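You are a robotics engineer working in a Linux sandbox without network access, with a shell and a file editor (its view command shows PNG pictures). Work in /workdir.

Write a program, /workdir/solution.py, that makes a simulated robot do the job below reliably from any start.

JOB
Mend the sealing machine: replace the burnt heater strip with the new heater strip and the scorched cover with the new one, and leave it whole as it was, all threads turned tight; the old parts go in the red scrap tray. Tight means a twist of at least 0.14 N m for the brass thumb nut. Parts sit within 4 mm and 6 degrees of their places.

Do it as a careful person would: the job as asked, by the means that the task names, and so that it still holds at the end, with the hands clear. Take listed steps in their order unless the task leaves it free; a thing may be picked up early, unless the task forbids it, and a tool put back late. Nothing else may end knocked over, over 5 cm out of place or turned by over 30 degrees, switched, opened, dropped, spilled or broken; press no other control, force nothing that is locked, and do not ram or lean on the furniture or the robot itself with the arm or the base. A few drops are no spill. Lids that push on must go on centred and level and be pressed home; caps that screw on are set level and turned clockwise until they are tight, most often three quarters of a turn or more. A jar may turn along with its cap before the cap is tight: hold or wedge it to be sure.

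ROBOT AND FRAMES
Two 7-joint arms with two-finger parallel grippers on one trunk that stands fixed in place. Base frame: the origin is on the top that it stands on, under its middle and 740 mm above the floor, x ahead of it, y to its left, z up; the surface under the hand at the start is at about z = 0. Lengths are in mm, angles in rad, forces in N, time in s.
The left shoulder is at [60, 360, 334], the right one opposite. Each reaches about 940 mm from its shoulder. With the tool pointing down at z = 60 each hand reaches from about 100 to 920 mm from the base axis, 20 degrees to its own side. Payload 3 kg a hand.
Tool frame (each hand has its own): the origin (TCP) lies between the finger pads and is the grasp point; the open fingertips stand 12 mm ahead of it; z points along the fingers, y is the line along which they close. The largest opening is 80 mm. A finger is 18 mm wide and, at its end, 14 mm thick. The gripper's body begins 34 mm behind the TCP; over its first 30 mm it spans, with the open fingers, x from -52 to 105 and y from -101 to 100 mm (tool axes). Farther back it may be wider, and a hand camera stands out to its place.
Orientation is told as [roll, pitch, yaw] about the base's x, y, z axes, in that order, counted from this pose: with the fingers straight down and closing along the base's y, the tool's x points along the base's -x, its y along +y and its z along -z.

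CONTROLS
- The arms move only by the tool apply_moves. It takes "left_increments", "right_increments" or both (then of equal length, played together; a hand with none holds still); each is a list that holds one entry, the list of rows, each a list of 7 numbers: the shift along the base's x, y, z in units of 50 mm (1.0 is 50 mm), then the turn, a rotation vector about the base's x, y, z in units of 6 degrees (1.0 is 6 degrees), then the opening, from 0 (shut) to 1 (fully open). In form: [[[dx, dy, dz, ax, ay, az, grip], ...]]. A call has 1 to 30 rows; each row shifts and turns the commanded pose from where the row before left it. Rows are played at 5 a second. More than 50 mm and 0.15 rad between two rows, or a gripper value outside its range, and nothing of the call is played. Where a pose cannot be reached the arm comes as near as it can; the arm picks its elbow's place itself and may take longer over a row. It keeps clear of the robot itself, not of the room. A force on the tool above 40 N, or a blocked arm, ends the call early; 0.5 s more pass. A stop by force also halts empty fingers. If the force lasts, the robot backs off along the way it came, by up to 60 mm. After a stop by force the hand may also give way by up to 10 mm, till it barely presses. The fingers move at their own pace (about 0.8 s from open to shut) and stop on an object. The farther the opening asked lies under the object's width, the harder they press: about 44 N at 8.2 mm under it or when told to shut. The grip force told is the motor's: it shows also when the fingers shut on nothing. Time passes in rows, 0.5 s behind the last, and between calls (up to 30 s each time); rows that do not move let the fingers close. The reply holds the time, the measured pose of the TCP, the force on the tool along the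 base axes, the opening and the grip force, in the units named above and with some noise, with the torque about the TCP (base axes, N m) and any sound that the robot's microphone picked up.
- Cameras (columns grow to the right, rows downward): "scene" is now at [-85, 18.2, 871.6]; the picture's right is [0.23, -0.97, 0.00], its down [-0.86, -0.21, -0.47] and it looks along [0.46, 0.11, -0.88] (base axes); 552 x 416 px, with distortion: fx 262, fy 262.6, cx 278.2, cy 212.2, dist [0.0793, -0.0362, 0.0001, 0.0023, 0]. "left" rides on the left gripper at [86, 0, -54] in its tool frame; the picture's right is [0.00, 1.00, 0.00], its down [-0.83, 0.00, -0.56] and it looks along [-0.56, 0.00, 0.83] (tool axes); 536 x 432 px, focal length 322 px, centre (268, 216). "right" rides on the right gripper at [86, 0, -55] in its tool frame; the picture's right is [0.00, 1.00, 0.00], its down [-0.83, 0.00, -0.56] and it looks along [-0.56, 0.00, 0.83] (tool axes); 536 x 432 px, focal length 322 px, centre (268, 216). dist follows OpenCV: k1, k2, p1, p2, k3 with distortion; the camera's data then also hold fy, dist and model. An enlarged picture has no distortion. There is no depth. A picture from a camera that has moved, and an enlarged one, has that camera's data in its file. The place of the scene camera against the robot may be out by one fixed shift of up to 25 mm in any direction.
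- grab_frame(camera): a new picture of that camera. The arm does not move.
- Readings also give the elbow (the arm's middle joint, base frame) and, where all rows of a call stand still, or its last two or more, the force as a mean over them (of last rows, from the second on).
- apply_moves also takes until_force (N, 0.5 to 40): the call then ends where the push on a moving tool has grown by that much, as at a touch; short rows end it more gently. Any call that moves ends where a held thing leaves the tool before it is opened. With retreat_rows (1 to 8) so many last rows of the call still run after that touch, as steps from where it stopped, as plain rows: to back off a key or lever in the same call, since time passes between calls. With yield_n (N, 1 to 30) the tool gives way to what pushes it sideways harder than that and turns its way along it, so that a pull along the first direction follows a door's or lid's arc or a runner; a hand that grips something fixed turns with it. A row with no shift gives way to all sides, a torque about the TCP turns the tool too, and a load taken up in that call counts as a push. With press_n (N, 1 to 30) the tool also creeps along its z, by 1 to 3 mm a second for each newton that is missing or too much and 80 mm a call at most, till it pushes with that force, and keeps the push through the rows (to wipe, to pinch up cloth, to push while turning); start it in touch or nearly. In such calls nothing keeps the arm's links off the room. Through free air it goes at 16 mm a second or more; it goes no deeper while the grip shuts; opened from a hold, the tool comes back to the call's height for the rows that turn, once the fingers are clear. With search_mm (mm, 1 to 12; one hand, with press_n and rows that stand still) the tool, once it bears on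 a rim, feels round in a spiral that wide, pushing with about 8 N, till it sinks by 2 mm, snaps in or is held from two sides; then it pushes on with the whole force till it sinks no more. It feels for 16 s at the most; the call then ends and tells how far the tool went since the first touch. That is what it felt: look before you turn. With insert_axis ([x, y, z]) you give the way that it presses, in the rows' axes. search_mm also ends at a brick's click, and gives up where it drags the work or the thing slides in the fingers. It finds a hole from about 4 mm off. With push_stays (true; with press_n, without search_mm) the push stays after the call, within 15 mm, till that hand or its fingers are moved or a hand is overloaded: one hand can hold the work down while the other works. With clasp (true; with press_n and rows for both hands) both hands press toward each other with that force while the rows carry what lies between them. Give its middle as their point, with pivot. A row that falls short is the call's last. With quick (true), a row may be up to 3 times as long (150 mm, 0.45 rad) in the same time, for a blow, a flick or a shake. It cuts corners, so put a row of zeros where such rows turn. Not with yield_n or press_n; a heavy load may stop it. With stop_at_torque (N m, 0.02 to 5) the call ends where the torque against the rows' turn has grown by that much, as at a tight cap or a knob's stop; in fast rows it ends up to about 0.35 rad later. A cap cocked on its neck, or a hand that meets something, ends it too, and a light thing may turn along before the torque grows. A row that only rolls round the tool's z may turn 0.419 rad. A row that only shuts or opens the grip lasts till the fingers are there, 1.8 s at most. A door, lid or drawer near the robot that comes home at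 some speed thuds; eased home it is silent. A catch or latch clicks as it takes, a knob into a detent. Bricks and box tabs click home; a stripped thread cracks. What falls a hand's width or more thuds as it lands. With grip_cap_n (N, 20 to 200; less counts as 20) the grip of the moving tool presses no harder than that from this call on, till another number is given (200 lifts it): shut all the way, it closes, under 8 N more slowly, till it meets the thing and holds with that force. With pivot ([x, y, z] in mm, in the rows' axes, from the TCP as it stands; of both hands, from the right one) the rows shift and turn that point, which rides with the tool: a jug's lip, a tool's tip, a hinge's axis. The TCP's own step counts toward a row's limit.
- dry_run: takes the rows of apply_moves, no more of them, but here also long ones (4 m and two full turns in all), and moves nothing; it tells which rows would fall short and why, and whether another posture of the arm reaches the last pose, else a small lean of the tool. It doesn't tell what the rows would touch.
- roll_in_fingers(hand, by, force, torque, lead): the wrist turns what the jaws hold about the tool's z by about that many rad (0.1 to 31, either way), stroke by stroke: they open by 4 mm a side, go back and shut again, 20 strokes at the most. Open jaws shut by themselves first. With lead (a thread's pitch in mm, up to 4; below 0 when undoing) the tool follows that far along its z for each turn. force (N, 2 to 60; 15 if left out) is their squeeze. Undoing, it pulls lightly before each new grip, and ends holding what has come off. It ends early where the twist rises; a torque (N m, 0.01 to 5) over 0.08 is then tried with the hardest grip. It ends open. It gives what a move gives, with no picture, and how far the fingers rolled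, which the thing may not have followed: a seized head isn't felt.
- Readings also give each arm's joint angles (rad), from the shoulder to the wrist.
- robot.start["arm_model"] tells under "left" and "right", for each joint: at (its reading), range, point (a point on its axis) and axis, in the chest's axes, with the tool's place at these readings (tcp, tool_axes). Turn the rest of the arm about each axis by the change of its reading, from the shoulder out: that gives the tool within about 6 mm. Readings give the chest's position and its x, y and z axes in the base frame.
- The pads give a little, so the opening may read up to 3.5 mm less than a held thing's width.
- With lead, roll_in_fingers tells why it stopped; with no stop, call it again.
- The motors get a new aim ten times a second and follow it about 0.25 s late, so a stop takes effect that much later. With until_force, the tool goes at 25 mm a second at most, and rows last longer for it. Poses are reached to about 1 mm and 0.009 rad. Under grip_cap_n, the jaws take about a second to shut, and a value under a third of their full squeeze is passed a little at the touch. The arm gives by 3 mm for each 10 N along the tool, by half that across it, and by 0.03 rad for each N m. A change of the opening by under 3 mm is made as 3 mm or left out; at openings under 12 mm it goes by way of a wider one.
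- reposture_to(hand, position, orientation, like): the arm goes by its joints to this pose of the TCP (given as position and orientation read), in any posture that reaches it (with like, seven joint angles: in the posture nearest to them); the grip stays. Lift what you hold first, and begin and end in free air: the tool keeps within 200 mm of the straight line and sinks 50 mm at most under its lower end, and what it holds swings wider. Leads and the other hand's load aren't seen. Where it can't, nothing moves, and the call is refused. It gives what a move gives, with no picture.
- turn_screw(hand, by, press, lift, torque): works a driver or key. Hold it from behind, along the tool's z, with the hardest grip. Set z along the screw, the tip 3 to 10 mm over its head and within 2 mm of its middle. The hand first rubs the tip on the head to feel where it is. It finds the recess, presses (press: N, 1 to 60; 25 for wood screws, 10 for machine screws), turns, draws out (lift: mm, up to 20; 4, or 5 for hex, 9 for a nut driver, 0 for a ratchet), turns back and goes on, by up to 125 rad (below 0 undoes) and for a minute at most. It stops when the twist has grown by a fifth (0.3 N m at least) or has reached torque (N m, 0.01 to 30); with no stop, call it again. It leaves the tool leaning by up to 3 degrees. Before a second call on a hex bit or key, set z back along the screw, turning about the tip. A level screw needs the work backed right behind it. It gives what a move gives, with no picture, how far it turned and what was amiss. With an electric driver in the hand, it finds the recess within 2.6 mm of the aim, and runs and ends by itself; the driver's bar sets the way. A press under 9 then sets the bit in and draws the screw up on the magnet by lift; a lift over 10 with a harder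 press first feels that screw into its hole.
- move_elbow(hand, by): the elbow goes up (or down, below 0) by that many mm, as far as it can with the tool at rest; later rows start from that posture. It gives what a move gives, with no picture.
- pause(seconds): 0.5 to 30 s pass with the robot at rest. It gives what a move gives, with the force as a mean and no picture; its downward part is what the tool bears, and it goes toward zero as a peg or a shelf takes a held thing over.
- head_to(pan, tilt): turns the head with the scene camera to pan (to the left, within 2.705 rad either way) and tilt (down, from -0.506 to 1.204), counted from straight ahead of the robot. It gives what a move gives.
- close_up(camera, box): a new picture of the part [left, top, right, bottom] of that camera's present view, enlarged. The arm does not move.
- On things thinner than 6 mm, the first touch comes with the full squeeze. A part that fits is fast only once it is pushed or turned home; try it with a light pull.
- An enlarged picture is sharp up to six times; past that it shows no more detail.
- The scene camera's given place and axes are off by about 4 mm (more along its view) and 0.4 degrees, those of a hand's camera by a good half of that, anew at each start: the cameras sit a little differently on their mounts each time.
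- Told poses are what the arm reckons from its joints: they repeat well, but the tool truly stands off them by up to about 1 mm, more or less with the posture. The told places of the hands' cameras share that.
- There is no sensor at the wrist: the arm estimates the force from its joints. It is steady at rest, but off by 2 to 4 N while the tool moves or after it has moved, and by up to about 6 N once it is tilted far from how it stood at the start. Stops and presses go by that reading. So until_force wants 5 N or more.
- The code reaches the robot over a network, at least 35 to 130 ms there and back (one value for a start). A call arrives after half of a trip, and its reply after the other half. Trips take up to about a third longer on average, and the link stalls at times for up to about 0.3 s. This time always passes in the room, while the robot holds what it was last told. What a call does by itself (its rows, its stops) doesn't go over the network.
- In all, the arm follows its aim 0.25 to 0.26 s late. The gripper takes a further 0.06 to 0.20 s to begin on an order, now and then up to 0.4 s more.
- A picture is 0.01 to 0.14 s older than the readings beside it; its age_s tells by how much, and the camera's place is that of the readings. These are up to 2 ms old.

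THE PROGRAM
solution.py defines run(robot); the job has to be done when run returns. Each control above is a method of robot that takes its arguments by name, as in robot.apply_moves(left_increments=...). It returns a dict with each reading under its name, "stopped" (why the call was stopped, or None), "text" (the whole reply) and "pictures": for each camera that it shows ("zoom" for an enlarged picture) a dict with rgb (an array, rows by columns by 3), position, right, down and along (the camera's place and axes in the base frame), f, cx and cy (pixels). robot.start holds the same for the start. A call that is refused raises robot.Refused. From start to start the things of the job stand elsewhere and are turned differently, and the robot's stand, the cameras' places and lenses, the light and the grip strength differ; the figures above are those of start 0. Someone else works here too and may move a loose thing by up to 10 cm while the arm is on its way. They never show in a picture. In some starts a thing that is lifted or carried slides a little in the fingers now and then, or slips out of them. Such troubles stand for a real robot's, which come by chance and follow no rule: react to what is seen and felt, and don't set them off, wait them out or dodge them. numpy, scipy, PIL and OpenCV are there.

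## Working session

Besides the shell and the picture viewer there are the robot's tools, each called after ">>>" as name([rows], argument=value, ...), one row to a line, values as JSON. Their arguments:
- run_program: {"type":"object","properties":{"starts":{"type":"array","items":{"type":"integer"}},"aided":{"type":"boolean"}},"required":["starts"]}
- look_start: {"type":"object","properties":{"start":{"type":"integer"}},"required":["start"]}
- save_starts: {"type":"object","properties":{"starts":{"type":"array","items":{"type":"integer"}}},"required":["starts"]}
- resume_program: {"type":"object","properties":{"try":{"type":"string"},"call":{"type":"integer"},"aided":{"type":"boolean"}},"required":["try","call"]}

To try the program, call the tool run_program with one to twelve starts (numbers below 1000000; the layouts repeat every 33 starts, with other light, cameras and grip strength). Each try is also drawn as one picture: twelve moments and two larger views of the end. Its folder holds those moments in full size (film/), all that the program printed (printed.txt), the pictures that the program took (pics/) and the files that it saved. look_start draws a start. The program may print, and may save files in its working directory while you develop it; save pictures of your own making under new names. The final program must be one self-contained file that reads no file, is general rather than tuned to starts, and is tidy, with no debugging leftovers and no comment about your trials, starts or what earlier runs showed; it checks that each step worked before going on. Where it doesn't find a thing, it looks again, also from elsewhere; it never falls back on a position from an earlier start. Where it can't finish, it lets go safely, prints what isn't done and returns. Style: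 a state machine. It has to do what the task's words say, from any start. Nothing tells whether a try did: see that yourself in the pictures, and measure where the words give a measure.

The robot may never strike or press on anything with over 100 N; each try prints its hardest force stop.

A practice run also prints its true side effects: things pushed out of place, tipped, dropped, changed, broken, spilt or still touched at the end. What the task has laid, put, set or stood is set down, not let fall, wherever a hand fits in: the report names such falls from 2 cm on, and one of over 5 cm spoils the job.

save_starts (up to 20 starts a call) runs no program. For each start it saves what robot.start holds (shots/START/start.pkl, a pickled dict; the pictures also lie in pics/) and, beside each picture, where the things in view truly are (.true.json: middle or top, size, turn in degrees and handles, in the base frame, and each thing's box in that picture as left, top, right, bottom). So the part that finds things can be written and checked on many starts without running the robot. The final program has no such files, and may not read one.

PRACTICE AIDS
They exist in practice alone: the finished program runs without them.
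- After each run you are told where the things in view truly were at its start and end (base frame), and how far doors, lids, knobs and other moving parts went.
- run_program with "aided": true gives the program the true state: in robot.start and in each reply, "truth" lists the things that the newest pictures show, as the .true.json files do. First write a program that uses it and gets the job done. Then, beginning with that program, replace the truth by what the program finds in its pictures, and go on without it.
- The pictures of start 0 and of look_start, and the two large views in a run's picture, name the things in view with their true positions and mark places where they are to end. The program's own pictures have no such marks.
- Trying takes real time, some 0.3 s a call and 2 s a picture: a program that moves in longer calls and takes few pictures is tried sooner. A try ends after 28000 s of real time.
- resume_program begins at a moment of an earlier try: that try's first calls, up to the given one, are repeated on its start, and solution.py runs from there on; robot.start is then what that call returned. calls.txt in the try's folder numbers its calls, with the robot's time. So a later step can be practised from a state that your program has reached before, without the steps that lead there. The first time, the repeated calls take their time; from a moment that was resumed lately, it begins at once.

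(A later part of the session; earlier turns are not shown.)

```bash
cd /workdir; ls tools; cat tools/build.py tools/devhook.py tools/an.py tools/off.py tools/routes.py tools/lg.sh tools/sub.py tools/dv.py; ls; ls runs 2>/dev/null | tail -30
```

```text
an.py
build.py
bundle.py
cal.pkl
cal2.pkl
col.py
devhook.py
dv.py
e1.py
e10.py
e11.py
e12.py
e13.py
e14.py
e15.py
e16.py
e2.py
e3.py
e4.py
e5.py
e6.py
e7.py
e8.py
e9.py
edges.py
fing.py
fing2.py
geo1.py
geo2.py
geo3.py
geo4.py
layouts.py
lg.sh
lib.py
meas.py
mk.sh
model0.py
mont.py
off.py
ortho.py
refit.py
routes.py
sh.py
short.py
show.py
sub.py
t1.py
t_cache.py
t_hold.py
t_reach.py
t_search.py
t_show.py
t_spot.py
tab.py
#!/usr/bin/env python3
"""build.py [dev [state.pkl] [extra.py]] | final"""
import glob,sys
src='\n\n'.join(open(f).read() for f in sorted(glob.glob('/workdir/src/*.py')))
if sys.argv[1]=='dev':
    res=[a for a in sys.argv[2:] if a.endswith('.pkl')]; ex=[a for a in sys.argv[2:] if a.endswith('.py')]
    src+='\n__SRC__=%r\n__RESUME__=%r\n'%(open('/workdir/src/g_job.py').read(),open(res[0],'rb').read() if res else None)+open('/workdir/tools/devhook.py').read()+''.join(open(e).read() for e in ex)
compile(src,'s','exec'); open('/workdir/solution.py','w').write(src)


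# ---------------------------------------------------------------- dev only
import json, pickle, time, traceback, os
np.set_printoptions(suppress=True, precision=2, linewidth=250)
_log = open('log.txt', 'w'); _print = print
def L(*a): _print(*a, file=_log); _log.flush()
def print(*a): _print(*a); L('PRINT', *a)
_G = dict(t=0, calls=0, truth=[], pic=0, job=None)
def _ps(P):
    r = Rotation.from_matrix(P[:3, :3]).as_euler('xyz', degrees=True); return '(%.1f %.1f %.1f | %.1f %.1f %.2f)' % (*P[:3, 3], *r)
class _Proxy:
    def __init__(s, r): s.r = r; s.start = r.start; s.Refused = r.Refused
    def __getattr__(s, n):
        def f(**kw):
            _G['calls'] += 1
            try: rep = getattr(s.r, n)(**kw)
            except s.r.Refused as e: L('  REFUSED', n, e); raise
            _G['t'] = rep.get('time_s', _G['t'])
            if 'truth' in rep and rep.get('pictures'): _G['truth'] = rep['truth']
            if n == 'dry_run':
                if 'every' not in rep['text']: L('  dry', rep['text'][:170].replace('\n', ' '))
            elif n not in ('grab_frame', 'close_up'):
                h = kw.get('hand') or ('left' if 'left_increments' in kw else 'right')
                o = {k: v for k, v in kw.items() if 'increments' not in k and k not in ('hand', 'position', 'orientation', 'like')}
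                x = {k[:25]: v for k, v in rep.items() if k in ('heard',) or 'reach' in k}
                R = Rotation.from_euler('xyz', rep[h + '_orientation']).as_euler('ZYX', degrees=True)
                L('  #%d %.1f %s %s n%d' % (_G['calls'], _G['t'], h[0].upper(), n[:5], len(kw.get(h + '_increments', [[]])[0])), rep[h + '_position'], R.round(1), 'F', rep[h + '_contact_force'], 'Tz', rep[h + '_torque'][2], 'w', rep[h + '_width'], 'q', np.array(rep[h + '_joint angles']).round(1)[[0, 2, 6]], o or '', (rep['stopped'] or '')[:90], x or '')
            return rep
        return f
_NAMES = {'whole sealer': 'bar sealer', 'sealer': 'bar sealer', 'scrap tray': 'red scrap tray', 'burnt strip': 'burnt heater strip', 'new strip': 'new heater strip', 'left nut': 'brass thumb nut', 'right nut': 'brass thumb nut'}
def _terr(part, pose):
    T = [t for t in _G['truth'] if t['name'] == _NAMES.get(part.name, part.name)]
    if not T: return ''
    t = min(T, key=lambda t: np.linalg.norm(np.array(t.get('centre', t.get('top'))[:2]) - pose[:2, 3]))
    if part in (SEALER, WHOLE_SEALER): P = flat(*t['centre'][:2], 0, t['yaw'] + 180) @ flat(0, 25)
    elif part is TRAY: P = flat(*t.get('centre', t.get('top'))[:2], 0, t['yaw'] + 90)
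    else: P = flat(*t['centre'][:2], t['foot_top_z'][0], t['yaw'])
    return 'truth err %s %.2f tilt %s' % ((pose - P)[:3, 3].round(1), wrap(heading(pose) - heading(P), 180), t.get('tilt'))
_fit = fit
_ALL = [WHOLE_SEALER, SEALER, TRAY, FRAME, OLD_COVER, NEW_COVER, OLD_STRIP, NEW_STRIP, *NUTS]
def fit(views, solids, pose, spans=LYING, others=(), loose=None):
    r = _fit(views, solids, pose, spans, others, loose)
    part = next((p for p in _ALL if p.solids is solids), None)
    L('    fit', part.name if part else '-', 'pic', [getattr(v, 'n', -1) for v in views], 'd', _ps(inv(pose) @ r.pose), 's%.2f n%d' % (r.support, 100*r.merit), 'sp', r.spread[:3], _terr(part, r.pose) if part else '')
    with open('fits.pkl', 'ab') as f: pickle.dump(dict(part=part.name if part else None, pics=[getattr(v, 'n', -1) for v in views], screens=[[([s.corners for s in so], p) for so, p in v.screens] for v in views], prior=pose, pose=r.pose, spans=spans, loose=loose, support=r.support, at={p.name: q for p, q in _G['job'].at.items()}), f)
    return r
_view = Hand.view
def _v(self, box=None):
    v = _view(self, box); _G['pic'] += 1; v.n = _G['pic']
    cv2.imwrite('v%03d.png' % v.n, v.rgb[:, :, ::-1].astype(np.uint8))
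    with open('views.pkl', 'ab') as f: pickle.dump(dict(n=v.n, camera=v.camera, f=v.f, cx=v.middle[0] + .5, cy=v.middle[1] + .5, white=v.white, tool=self.pose, width=self.read('width'), load=self.load and self.load.name, held=self.held, truth=_G['truth']), f)
    return v
Hand.view = _v
def _wrap(cls, name):
    g = getattr(cls, name)
    def f(self, *a, **k):
        d = ' '.join(x.name if isinstance(x, Part) else x.side if isinstance(x, Hand) else '' for x in a); t = time.process_time()
        if name in _STATES:
            L('== STATE', name, 'call', _G['calls'], 't', _G['t'])
            st = {k: ({p.name: q for p, q in v.items()} if isinstance(v, dict) else v) for k, v in vars(self).items() if k not in ('left', 'right', 'room')}
            pickle.dump(dict(job=st, hands={h.side: dict(aim=h.aim, opening=h.opening, mount=h.mount, white=h.white, load=h.load and h.load.name, held=h.held) for h in (self.left, self.right)}, state=name, call=_G['calls']), open('state_%s_%d.pkl' % (name, _G['calls']), 'wb'))
        r = g(self, *a, **k)
        if name not in _STATES: L('  <', name, d, '->', _ps(r) if isinstance(r, np.ndarray) and r.shape == (4, 4) else np.round(r, 2) if isinstance(r, float) or name == 'over_stud' else (' '.join(str(c[:3, 3].round()) for c in r[1:]) if name == 'route' and r else r), '[%.1fs]' % (time.process_time() - t))
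        return r
    setattr(cls, name, f)
_STATES = [n for n, v in vars(Job).items() if callable(v) and v.__code__.co_argcount == 1 and ('return "' in __SRC__.split('def %s(self)' % n)[1].split('\n    def ')[0])]
for _n in _STATES: _wrap(Job, _n)
for _c, _ns in ((Worker, 'spot seek close_in close_on lower_onto'), (Job, 'over_stud locate_stud bears_twist'), (Room, 'route'), (Hand, 'twist')):
    for _n in _ns.split():
        if hasattr(_c, _n): _wrap(_c, _n)
def run(robot):
    robot = _Proxy(robot); job = _G['job'] = Job(robot); state = 'survey'
    if __RESUME__:
        S = pickle.loads(__RESUME__); N = {p.name: p for p in _ALL}; state = S['state']; _G['calls'] = S['call']
        for k, v in S['job'].items():
            if isinstance(v, dict): getattr(job, k).update({N[p]: q for p, q in v.items()})
            else: setattr(job, k, v)
        for h in (job.left, job.right): vars(h).update(S['hands'][h.side]); h.load = N.get(h.load)
    try: job.work(state)
    except Exception: print(traceback.format_exc()[-900:])
    L('END t', _G['t'], 'calls', _G['calls'], 'cpu', time.process_time()); _print('t', _G['t'])
_ch = Worker.check_hold
def _c(self, hand, view):
    b = hand.held; _ch(self, hand, view); d = inv(b) @ hand.held; a = np.degrees(Rotation.from_matrix(d[:3, :3]).magnitude())
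    if np.linalg.norm(d[:3, 3]) > 2 or a > 1.5: L('HOLD', hand.load.name, 'pic', view.n, _ps(d), _terr(hand.load, hand.pose @ hand.held).replace('truth err', 'TE'))
Worker.check_hold = _c
#!/usr/bin/env python3
"""an.py 'NNN*' : what was unusual in the logs"""
import glob,re,sys
for d in sorted(glob.glob('/workdir/runs/'+sys.argv[1]),key=lambda s:int(s.split('start')[1])):
    out=[];state='';fits=[];shown=None;low=[]
    def say(s):
        global shown
        out.append((state+': ' if shown!=state else '')+s); shown=state
    for l in open(d+'/log.txt'):
        l=l.strip()
        if l.startswith('== STATE'): state=l.split()[2]+'@'+l.split()[4]; fits=[]
        elif l.startswith('fit '):
            m=re.match(r'fit (.*) pic (\[.*?\]) d \((.*?)\) s([\d.]+) n(\d+)',l); te=re.search(r'truth err \[(.*?)\] (\S+)',l)
            fits.append((m[1],m[2],m[3],float(m[4]),[float(x) for x in te[1].split()] if te else None))
        elif l.startswith('< spot'):
            r=l.split('->')[1].split()[0]; name=' '.join(l.split('->')[0].split()[3:]); F=[f for f in fits if f[0]==name]; fits=[]
            best=max(F,key=lambda f:f[3]) if F else None
            if r=='None' or (float(r)>4 and not state.startswith(('survey','find_spares'))): say('spot %s %s pic%s s%.2f TE%s'%(name,r,best and best[1],best[3] if best else 0,best and best[4]))
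            elif best and (best[3]<0.7 or (best[4] and max(map(abs,best[4][:2]))>2.2)): say('weak %s pic%s s%.2f TE%s'%(name,best[1],best[3],best[4]))
        elif l.startswith('HOLD'): say(l)
        elif l.startswith('< lower_onto'):
            if abs(float(l.split('->')[1].split()[0]))>1.6: say('lower '+l.split('->')[1].split()[0])
        elif re.match(r'< (close_in|close_on|bears_twist).*-> False',l) or re.match(r'< route.*None',l): say(l.split('->')[0][2:].strip()+' NO')
        elif l.startswith('< over_stud'):
            a,b=map(float,re.search(r'\[(.*?)\]',l)[1].split())
            if b-a<150: say('sweep %d'%(b-a))
        elif l.startswith('PRINT') or l.startswith('REFUSED'): say('!! '+l[6:120])
        elif l.startswith('#'):
            if 'stopped in' in l and 'as much as was asked' not in l or ('reach' in l and 'move_' not in l): say(l.split()[0]+' '+re.sub(r'.*q \[.*?\]','',l).strip()[:90])
            h=re.search(r"'heard': '(.*?)'",l)
            if h and h[1] not in('snap','pop'): say(l.split()[0]+' heard '+h[1])
        elif l.startswith('END'): out.append(l[:24])
    r=[];[r.append(o) for o in out if not r or r[-1]!=o]
    print(d.split('/')[-1],' | '.join(r)[:int(sys.argv[2]) if len(sys.argv)>2 else 1500])
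import os; os.environ.setdefault('PARTS','abcdef')
from dv import *
ALL={p.name:p for p in [WHOLE_SEALER,SEALER,TRAY,FRAME,OLD_COVER,NEW_COVER,OLD_STRIP,NEW_STRIP,*NUTS]}
def many(f):
    o=[]; f=open(f,'rb')
    while True:
        try: o.append(pickle.load(f))
        except EOFError: return o
class Run:
    def __init__(s,n):
        s.d=glob.glob(f'/workdir/runs/{n}')[0]; s.V={v['n']:v for v in many(s.d+'/views.pkl')}; s.F=many(s.d+'/fits.pkl')
    def view(s,n,load=True):
        p=dict(s.V[n]); p['rgb']=cv2.imread(s.d+'/v%03d.png'%n)[:,:,::-1].copy()
        v=View(p,p['camera'],[(fingers(p['width']),p['tool'])],p['white']); v.p=p; v.n=n
        if p['load'] and load: v.screens.append(([ALL[p['load']].bulk],p['tool']@p['held']))
        return v
    def fits(s,n): return [f for f in s.F if n in f['pics']]
    def room(s,f):
        r=Room(); r.at.update({ALL[k]:q for k,q in f['at'].items()}); return r
def tpose(t):
    if t['name']=='bar sealer': return flat(*t['centre'][:2],0,t['yaw']+180)@flat(0,25)
    if t['name']=='red scrap tray': return flat(*t.get('centre',t.get('top'))[:2],0,wrap(t['yaw']+90,180))
    return flat(*t['centre'][:2],t['foot_top_z'][0],wrap(t['yaw'],180))
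def truth(v,name): return [tpose(t) for t in v.p['truth'] if t['name']==name]
def marked(v,solids,pose,others=(),scale=2,crop=None):
    im=cv2.resize(v.rgb[:,:,::-1].astype(np.uint8),None,fx=scale,fy=scale,interpolation=cv2.INTER_CUBIC)
    m=visible_marks(v,solids,pose,others)
    if len(m.points):
        o,pk=nearest_edges(edge_profiles(v,pose,m,4)[0],4); px=(v.pixels(moved(pose,m.points))+.5)*scale-.5
        for (u,w),a,b in zip(px,o,pk): cv2.circle(im,(int(u*16),int(w*16)),20,(0,255,0) if abs(a)<1.2 and b>.02 else (0,255,255) if abs(a)<1.2 else (0,0,255),-1,cv2.LINE_AA,4)
        if crop: lo=np.maximum(px.min(0)-crop,0).astype(int); hi=(px.max(0)+crop).astype(int); im=im[lo[1]:hi[1],lo[0]:hi[0]]
    return im
import glob,re,sys
for d in sorted(glob.glob('/workdir/runs/'+sys.argv[1]),key=lambda s:int(s.split('start')[1])):
    o=[];load=False;st=''
    for l in open(d+'/log.txt'):
        if l.startswith('== STATE'): st=l.split()[2]
        if '< close_on' in l and 'True' in l: load=True
        if '< lower_onto' in l: load=False
        if '< route' in l and load and 'None' not in l:
            P=[[float(x) for x in m.split()] for m in re.findall(r'\[([-\d. ]+)\]',l)]
            o.append('%s:%d(%s)'%(''.join(w[0] for w in st.split('_'))+st[-1],max(p[2] for p in P),re.search(r'\[([\d.]+)s\]',l)[1]))
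    print(d.split('/')[-1],' '.join(o))
#!/bin/bash
# lg.sh run from to  : compact log (no plain moves)
f=$(ls -d /workdir/runs/$1)/log.txt
sed -n "/${2:-STATE survey}/,/${3:-END t}/p" $f | grep -v "^  #" | sed 's/truth err/TE/; s/ \[[0-9.]*s\]//; s/ sp \[[^]]*\]//; s/  */ /g; s/-0\.0 /0 /g; s/ 0\.0 / 0 /g' | cut -c1-150
def sub(f,a,b,n=1):
    import glob
    p=glob.glob('/workdir/src/'+f+'*.py')[0]; s=open(p).read(); assert s.count(a)>=1,(f,a); assert n==0 or s.count(a)==n,(s.count(a),a); open(p,'w').write(s.replace(a,b))
import json,glob,os,sys
import numpy as np
np.set_printoptions(suppress=True,precision=2,linewidth=220)
def source(parts='abcdefg'): return '\n\n'.join(open(f).read() for f in sorted(glob.glob('/workdir/src/*.py')) if os.path.basename(f)[0] in parts)
exec(compile(source(os.environ.get('PARTS','abc')),'src','exec'))
def loadpic(n):
    p=json.load(open(n+'.json')); p['rgb']=cv2.imread(n+'.png')[:,:,::-1].copy()
    p['told']=rigid(Rotation.from_matrix(np.array([p['right'],p['down'],p['along']]).T).as_matrix(),p['position'])
    if 'tcp' in p: p['tool']=rigid(Rotation.from_euler('xyz',p['rpy']).as_matrix()@FINGERS_DOWN,p['tcp'])
    if os.path.exists(n+'.true'): p['truth']=json.load(open(n+'.true'))
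    return p
def draw(view,items,scale=1,others=()):
    im=cv2.resize(view.rgb[:,:,::-1].astype(np.uint8),None,fx=scale,fy=scale,interpolation=cv2.INTER_CUBIC)
    for k,(solids,pose) in enumerate(items):
        m=visible_marks(view,solids,pose,[it for j,it in enumerate(items) if j!=k]+list(others),spacing=7/scale)
        for u,v in (view.pixels(moved(pose,m.points))+.5)*scale-.5: cv2.circle(im,(int(round(u*16)),int(round(v*16))),12,[(0,255,0),(255,0,255),(0,255,255),(0,0,255),(255,255,0)][k%5],-1,cv2.LINE_AA,4)
    return im
def sheet(ims,nc,out='/workdir/pics/m.png'):
    H=max(i.shape[0] for i in ims);W=max(i.shape[1] for i in ims); M=np.zeros((-(-len(ims)//nc)*H,nc*W,3),np.uint8)
    for k,i in enumerate(ims): M[k//nc*H:k//nc*H+i.shape[0],k%nc*W:k%nc*W+i.shape[1]]=i
    cv2.imwrite(out,M)
import pickle
def cview(n,s=0,h='R'):
    p=loadpic('/workdir/runs/'+n); v=View(p,p['told']@pickle.load(open('/workdir/tools/cal2.pkl','rb'))[s,h][0]); v.p=p; return v
def bp(v,u,w,z):
    d=v.camera[:3,:3]@np.r_[(np.array([u,w])-v.middle)/v.f,1]; return v.camera[:3,3]+d*(z-v.camera[2,3])/d[2]
def tri(*obs):
    A=np.zeros((3,3));b=np.zeros(3)
    for v,u,w in obs:
        d=unit(v.camera[:3,:3]@np.r_[(np.array([u,w])-v.middle)/v.f,1]);M=np.eye(3)-np.outer(d,d);A+=M;b+=M@v.camera[:3,3]
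    return np.linalg.solve(A,b)
def escore(V,solids,pose,others=(),sig=1.2):
    t=n=0
    for v,q in zip(V,pose if isinstance(pose,list) else [pose]*len(V)):
        m=visible_marks(v,solids,q,others,spacing=9)
        if not len(m.points): continue
        here=v.pixels(moved(q,m.points)); al=unit(v.pixels(moved(q,m.points+.1*m.tangents))-here); ac=al[:,::-1]*(1,-1)
        g=np.linalg.norm(sum(sample(v.tone,(here+ac+k*al)[:,None])-sample(v.tone,(here-ac+k*al)[:,None]) for k in(-2,0,2))[:,0]/3,axis=1)
        t+=np.sqrt(g).sum(); n+=len(g)
    return t/max(n,1)
def tune(V,make,P,pose,span=2,others=(),rounds=2,fixed=()):
    for r in range(rounds):
        for k in P:
            if k in fixed: continue
            for sp in([span,span/5] if r==0 else [span/4]):
                c=P[k]+np.linspace(-sp,sp,11); c=c[c>=0] if k[0]=='r' else c
                P[k]=round(float(c[np.argmax([escore(V,make({**P,k:x}),pose,others) for x in c])]),2)
    print(P); return P
bak
pics
runs
shots
solution.py
src
start0
tools
015_start24
015_start3
016_start14
017_start0
018_start0
019_start0
020_start0
021_start0
022_start0
023_start0
024_start0
025_start0
026_start1
026_start13
026_start24
026_start3
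026_start32
026_start9
027_start13
027_start18
027_start2
027_start20
027_start23
027_start24
027_start3
027_start30
027_start31
027_start5
027_start7
027_start9
```

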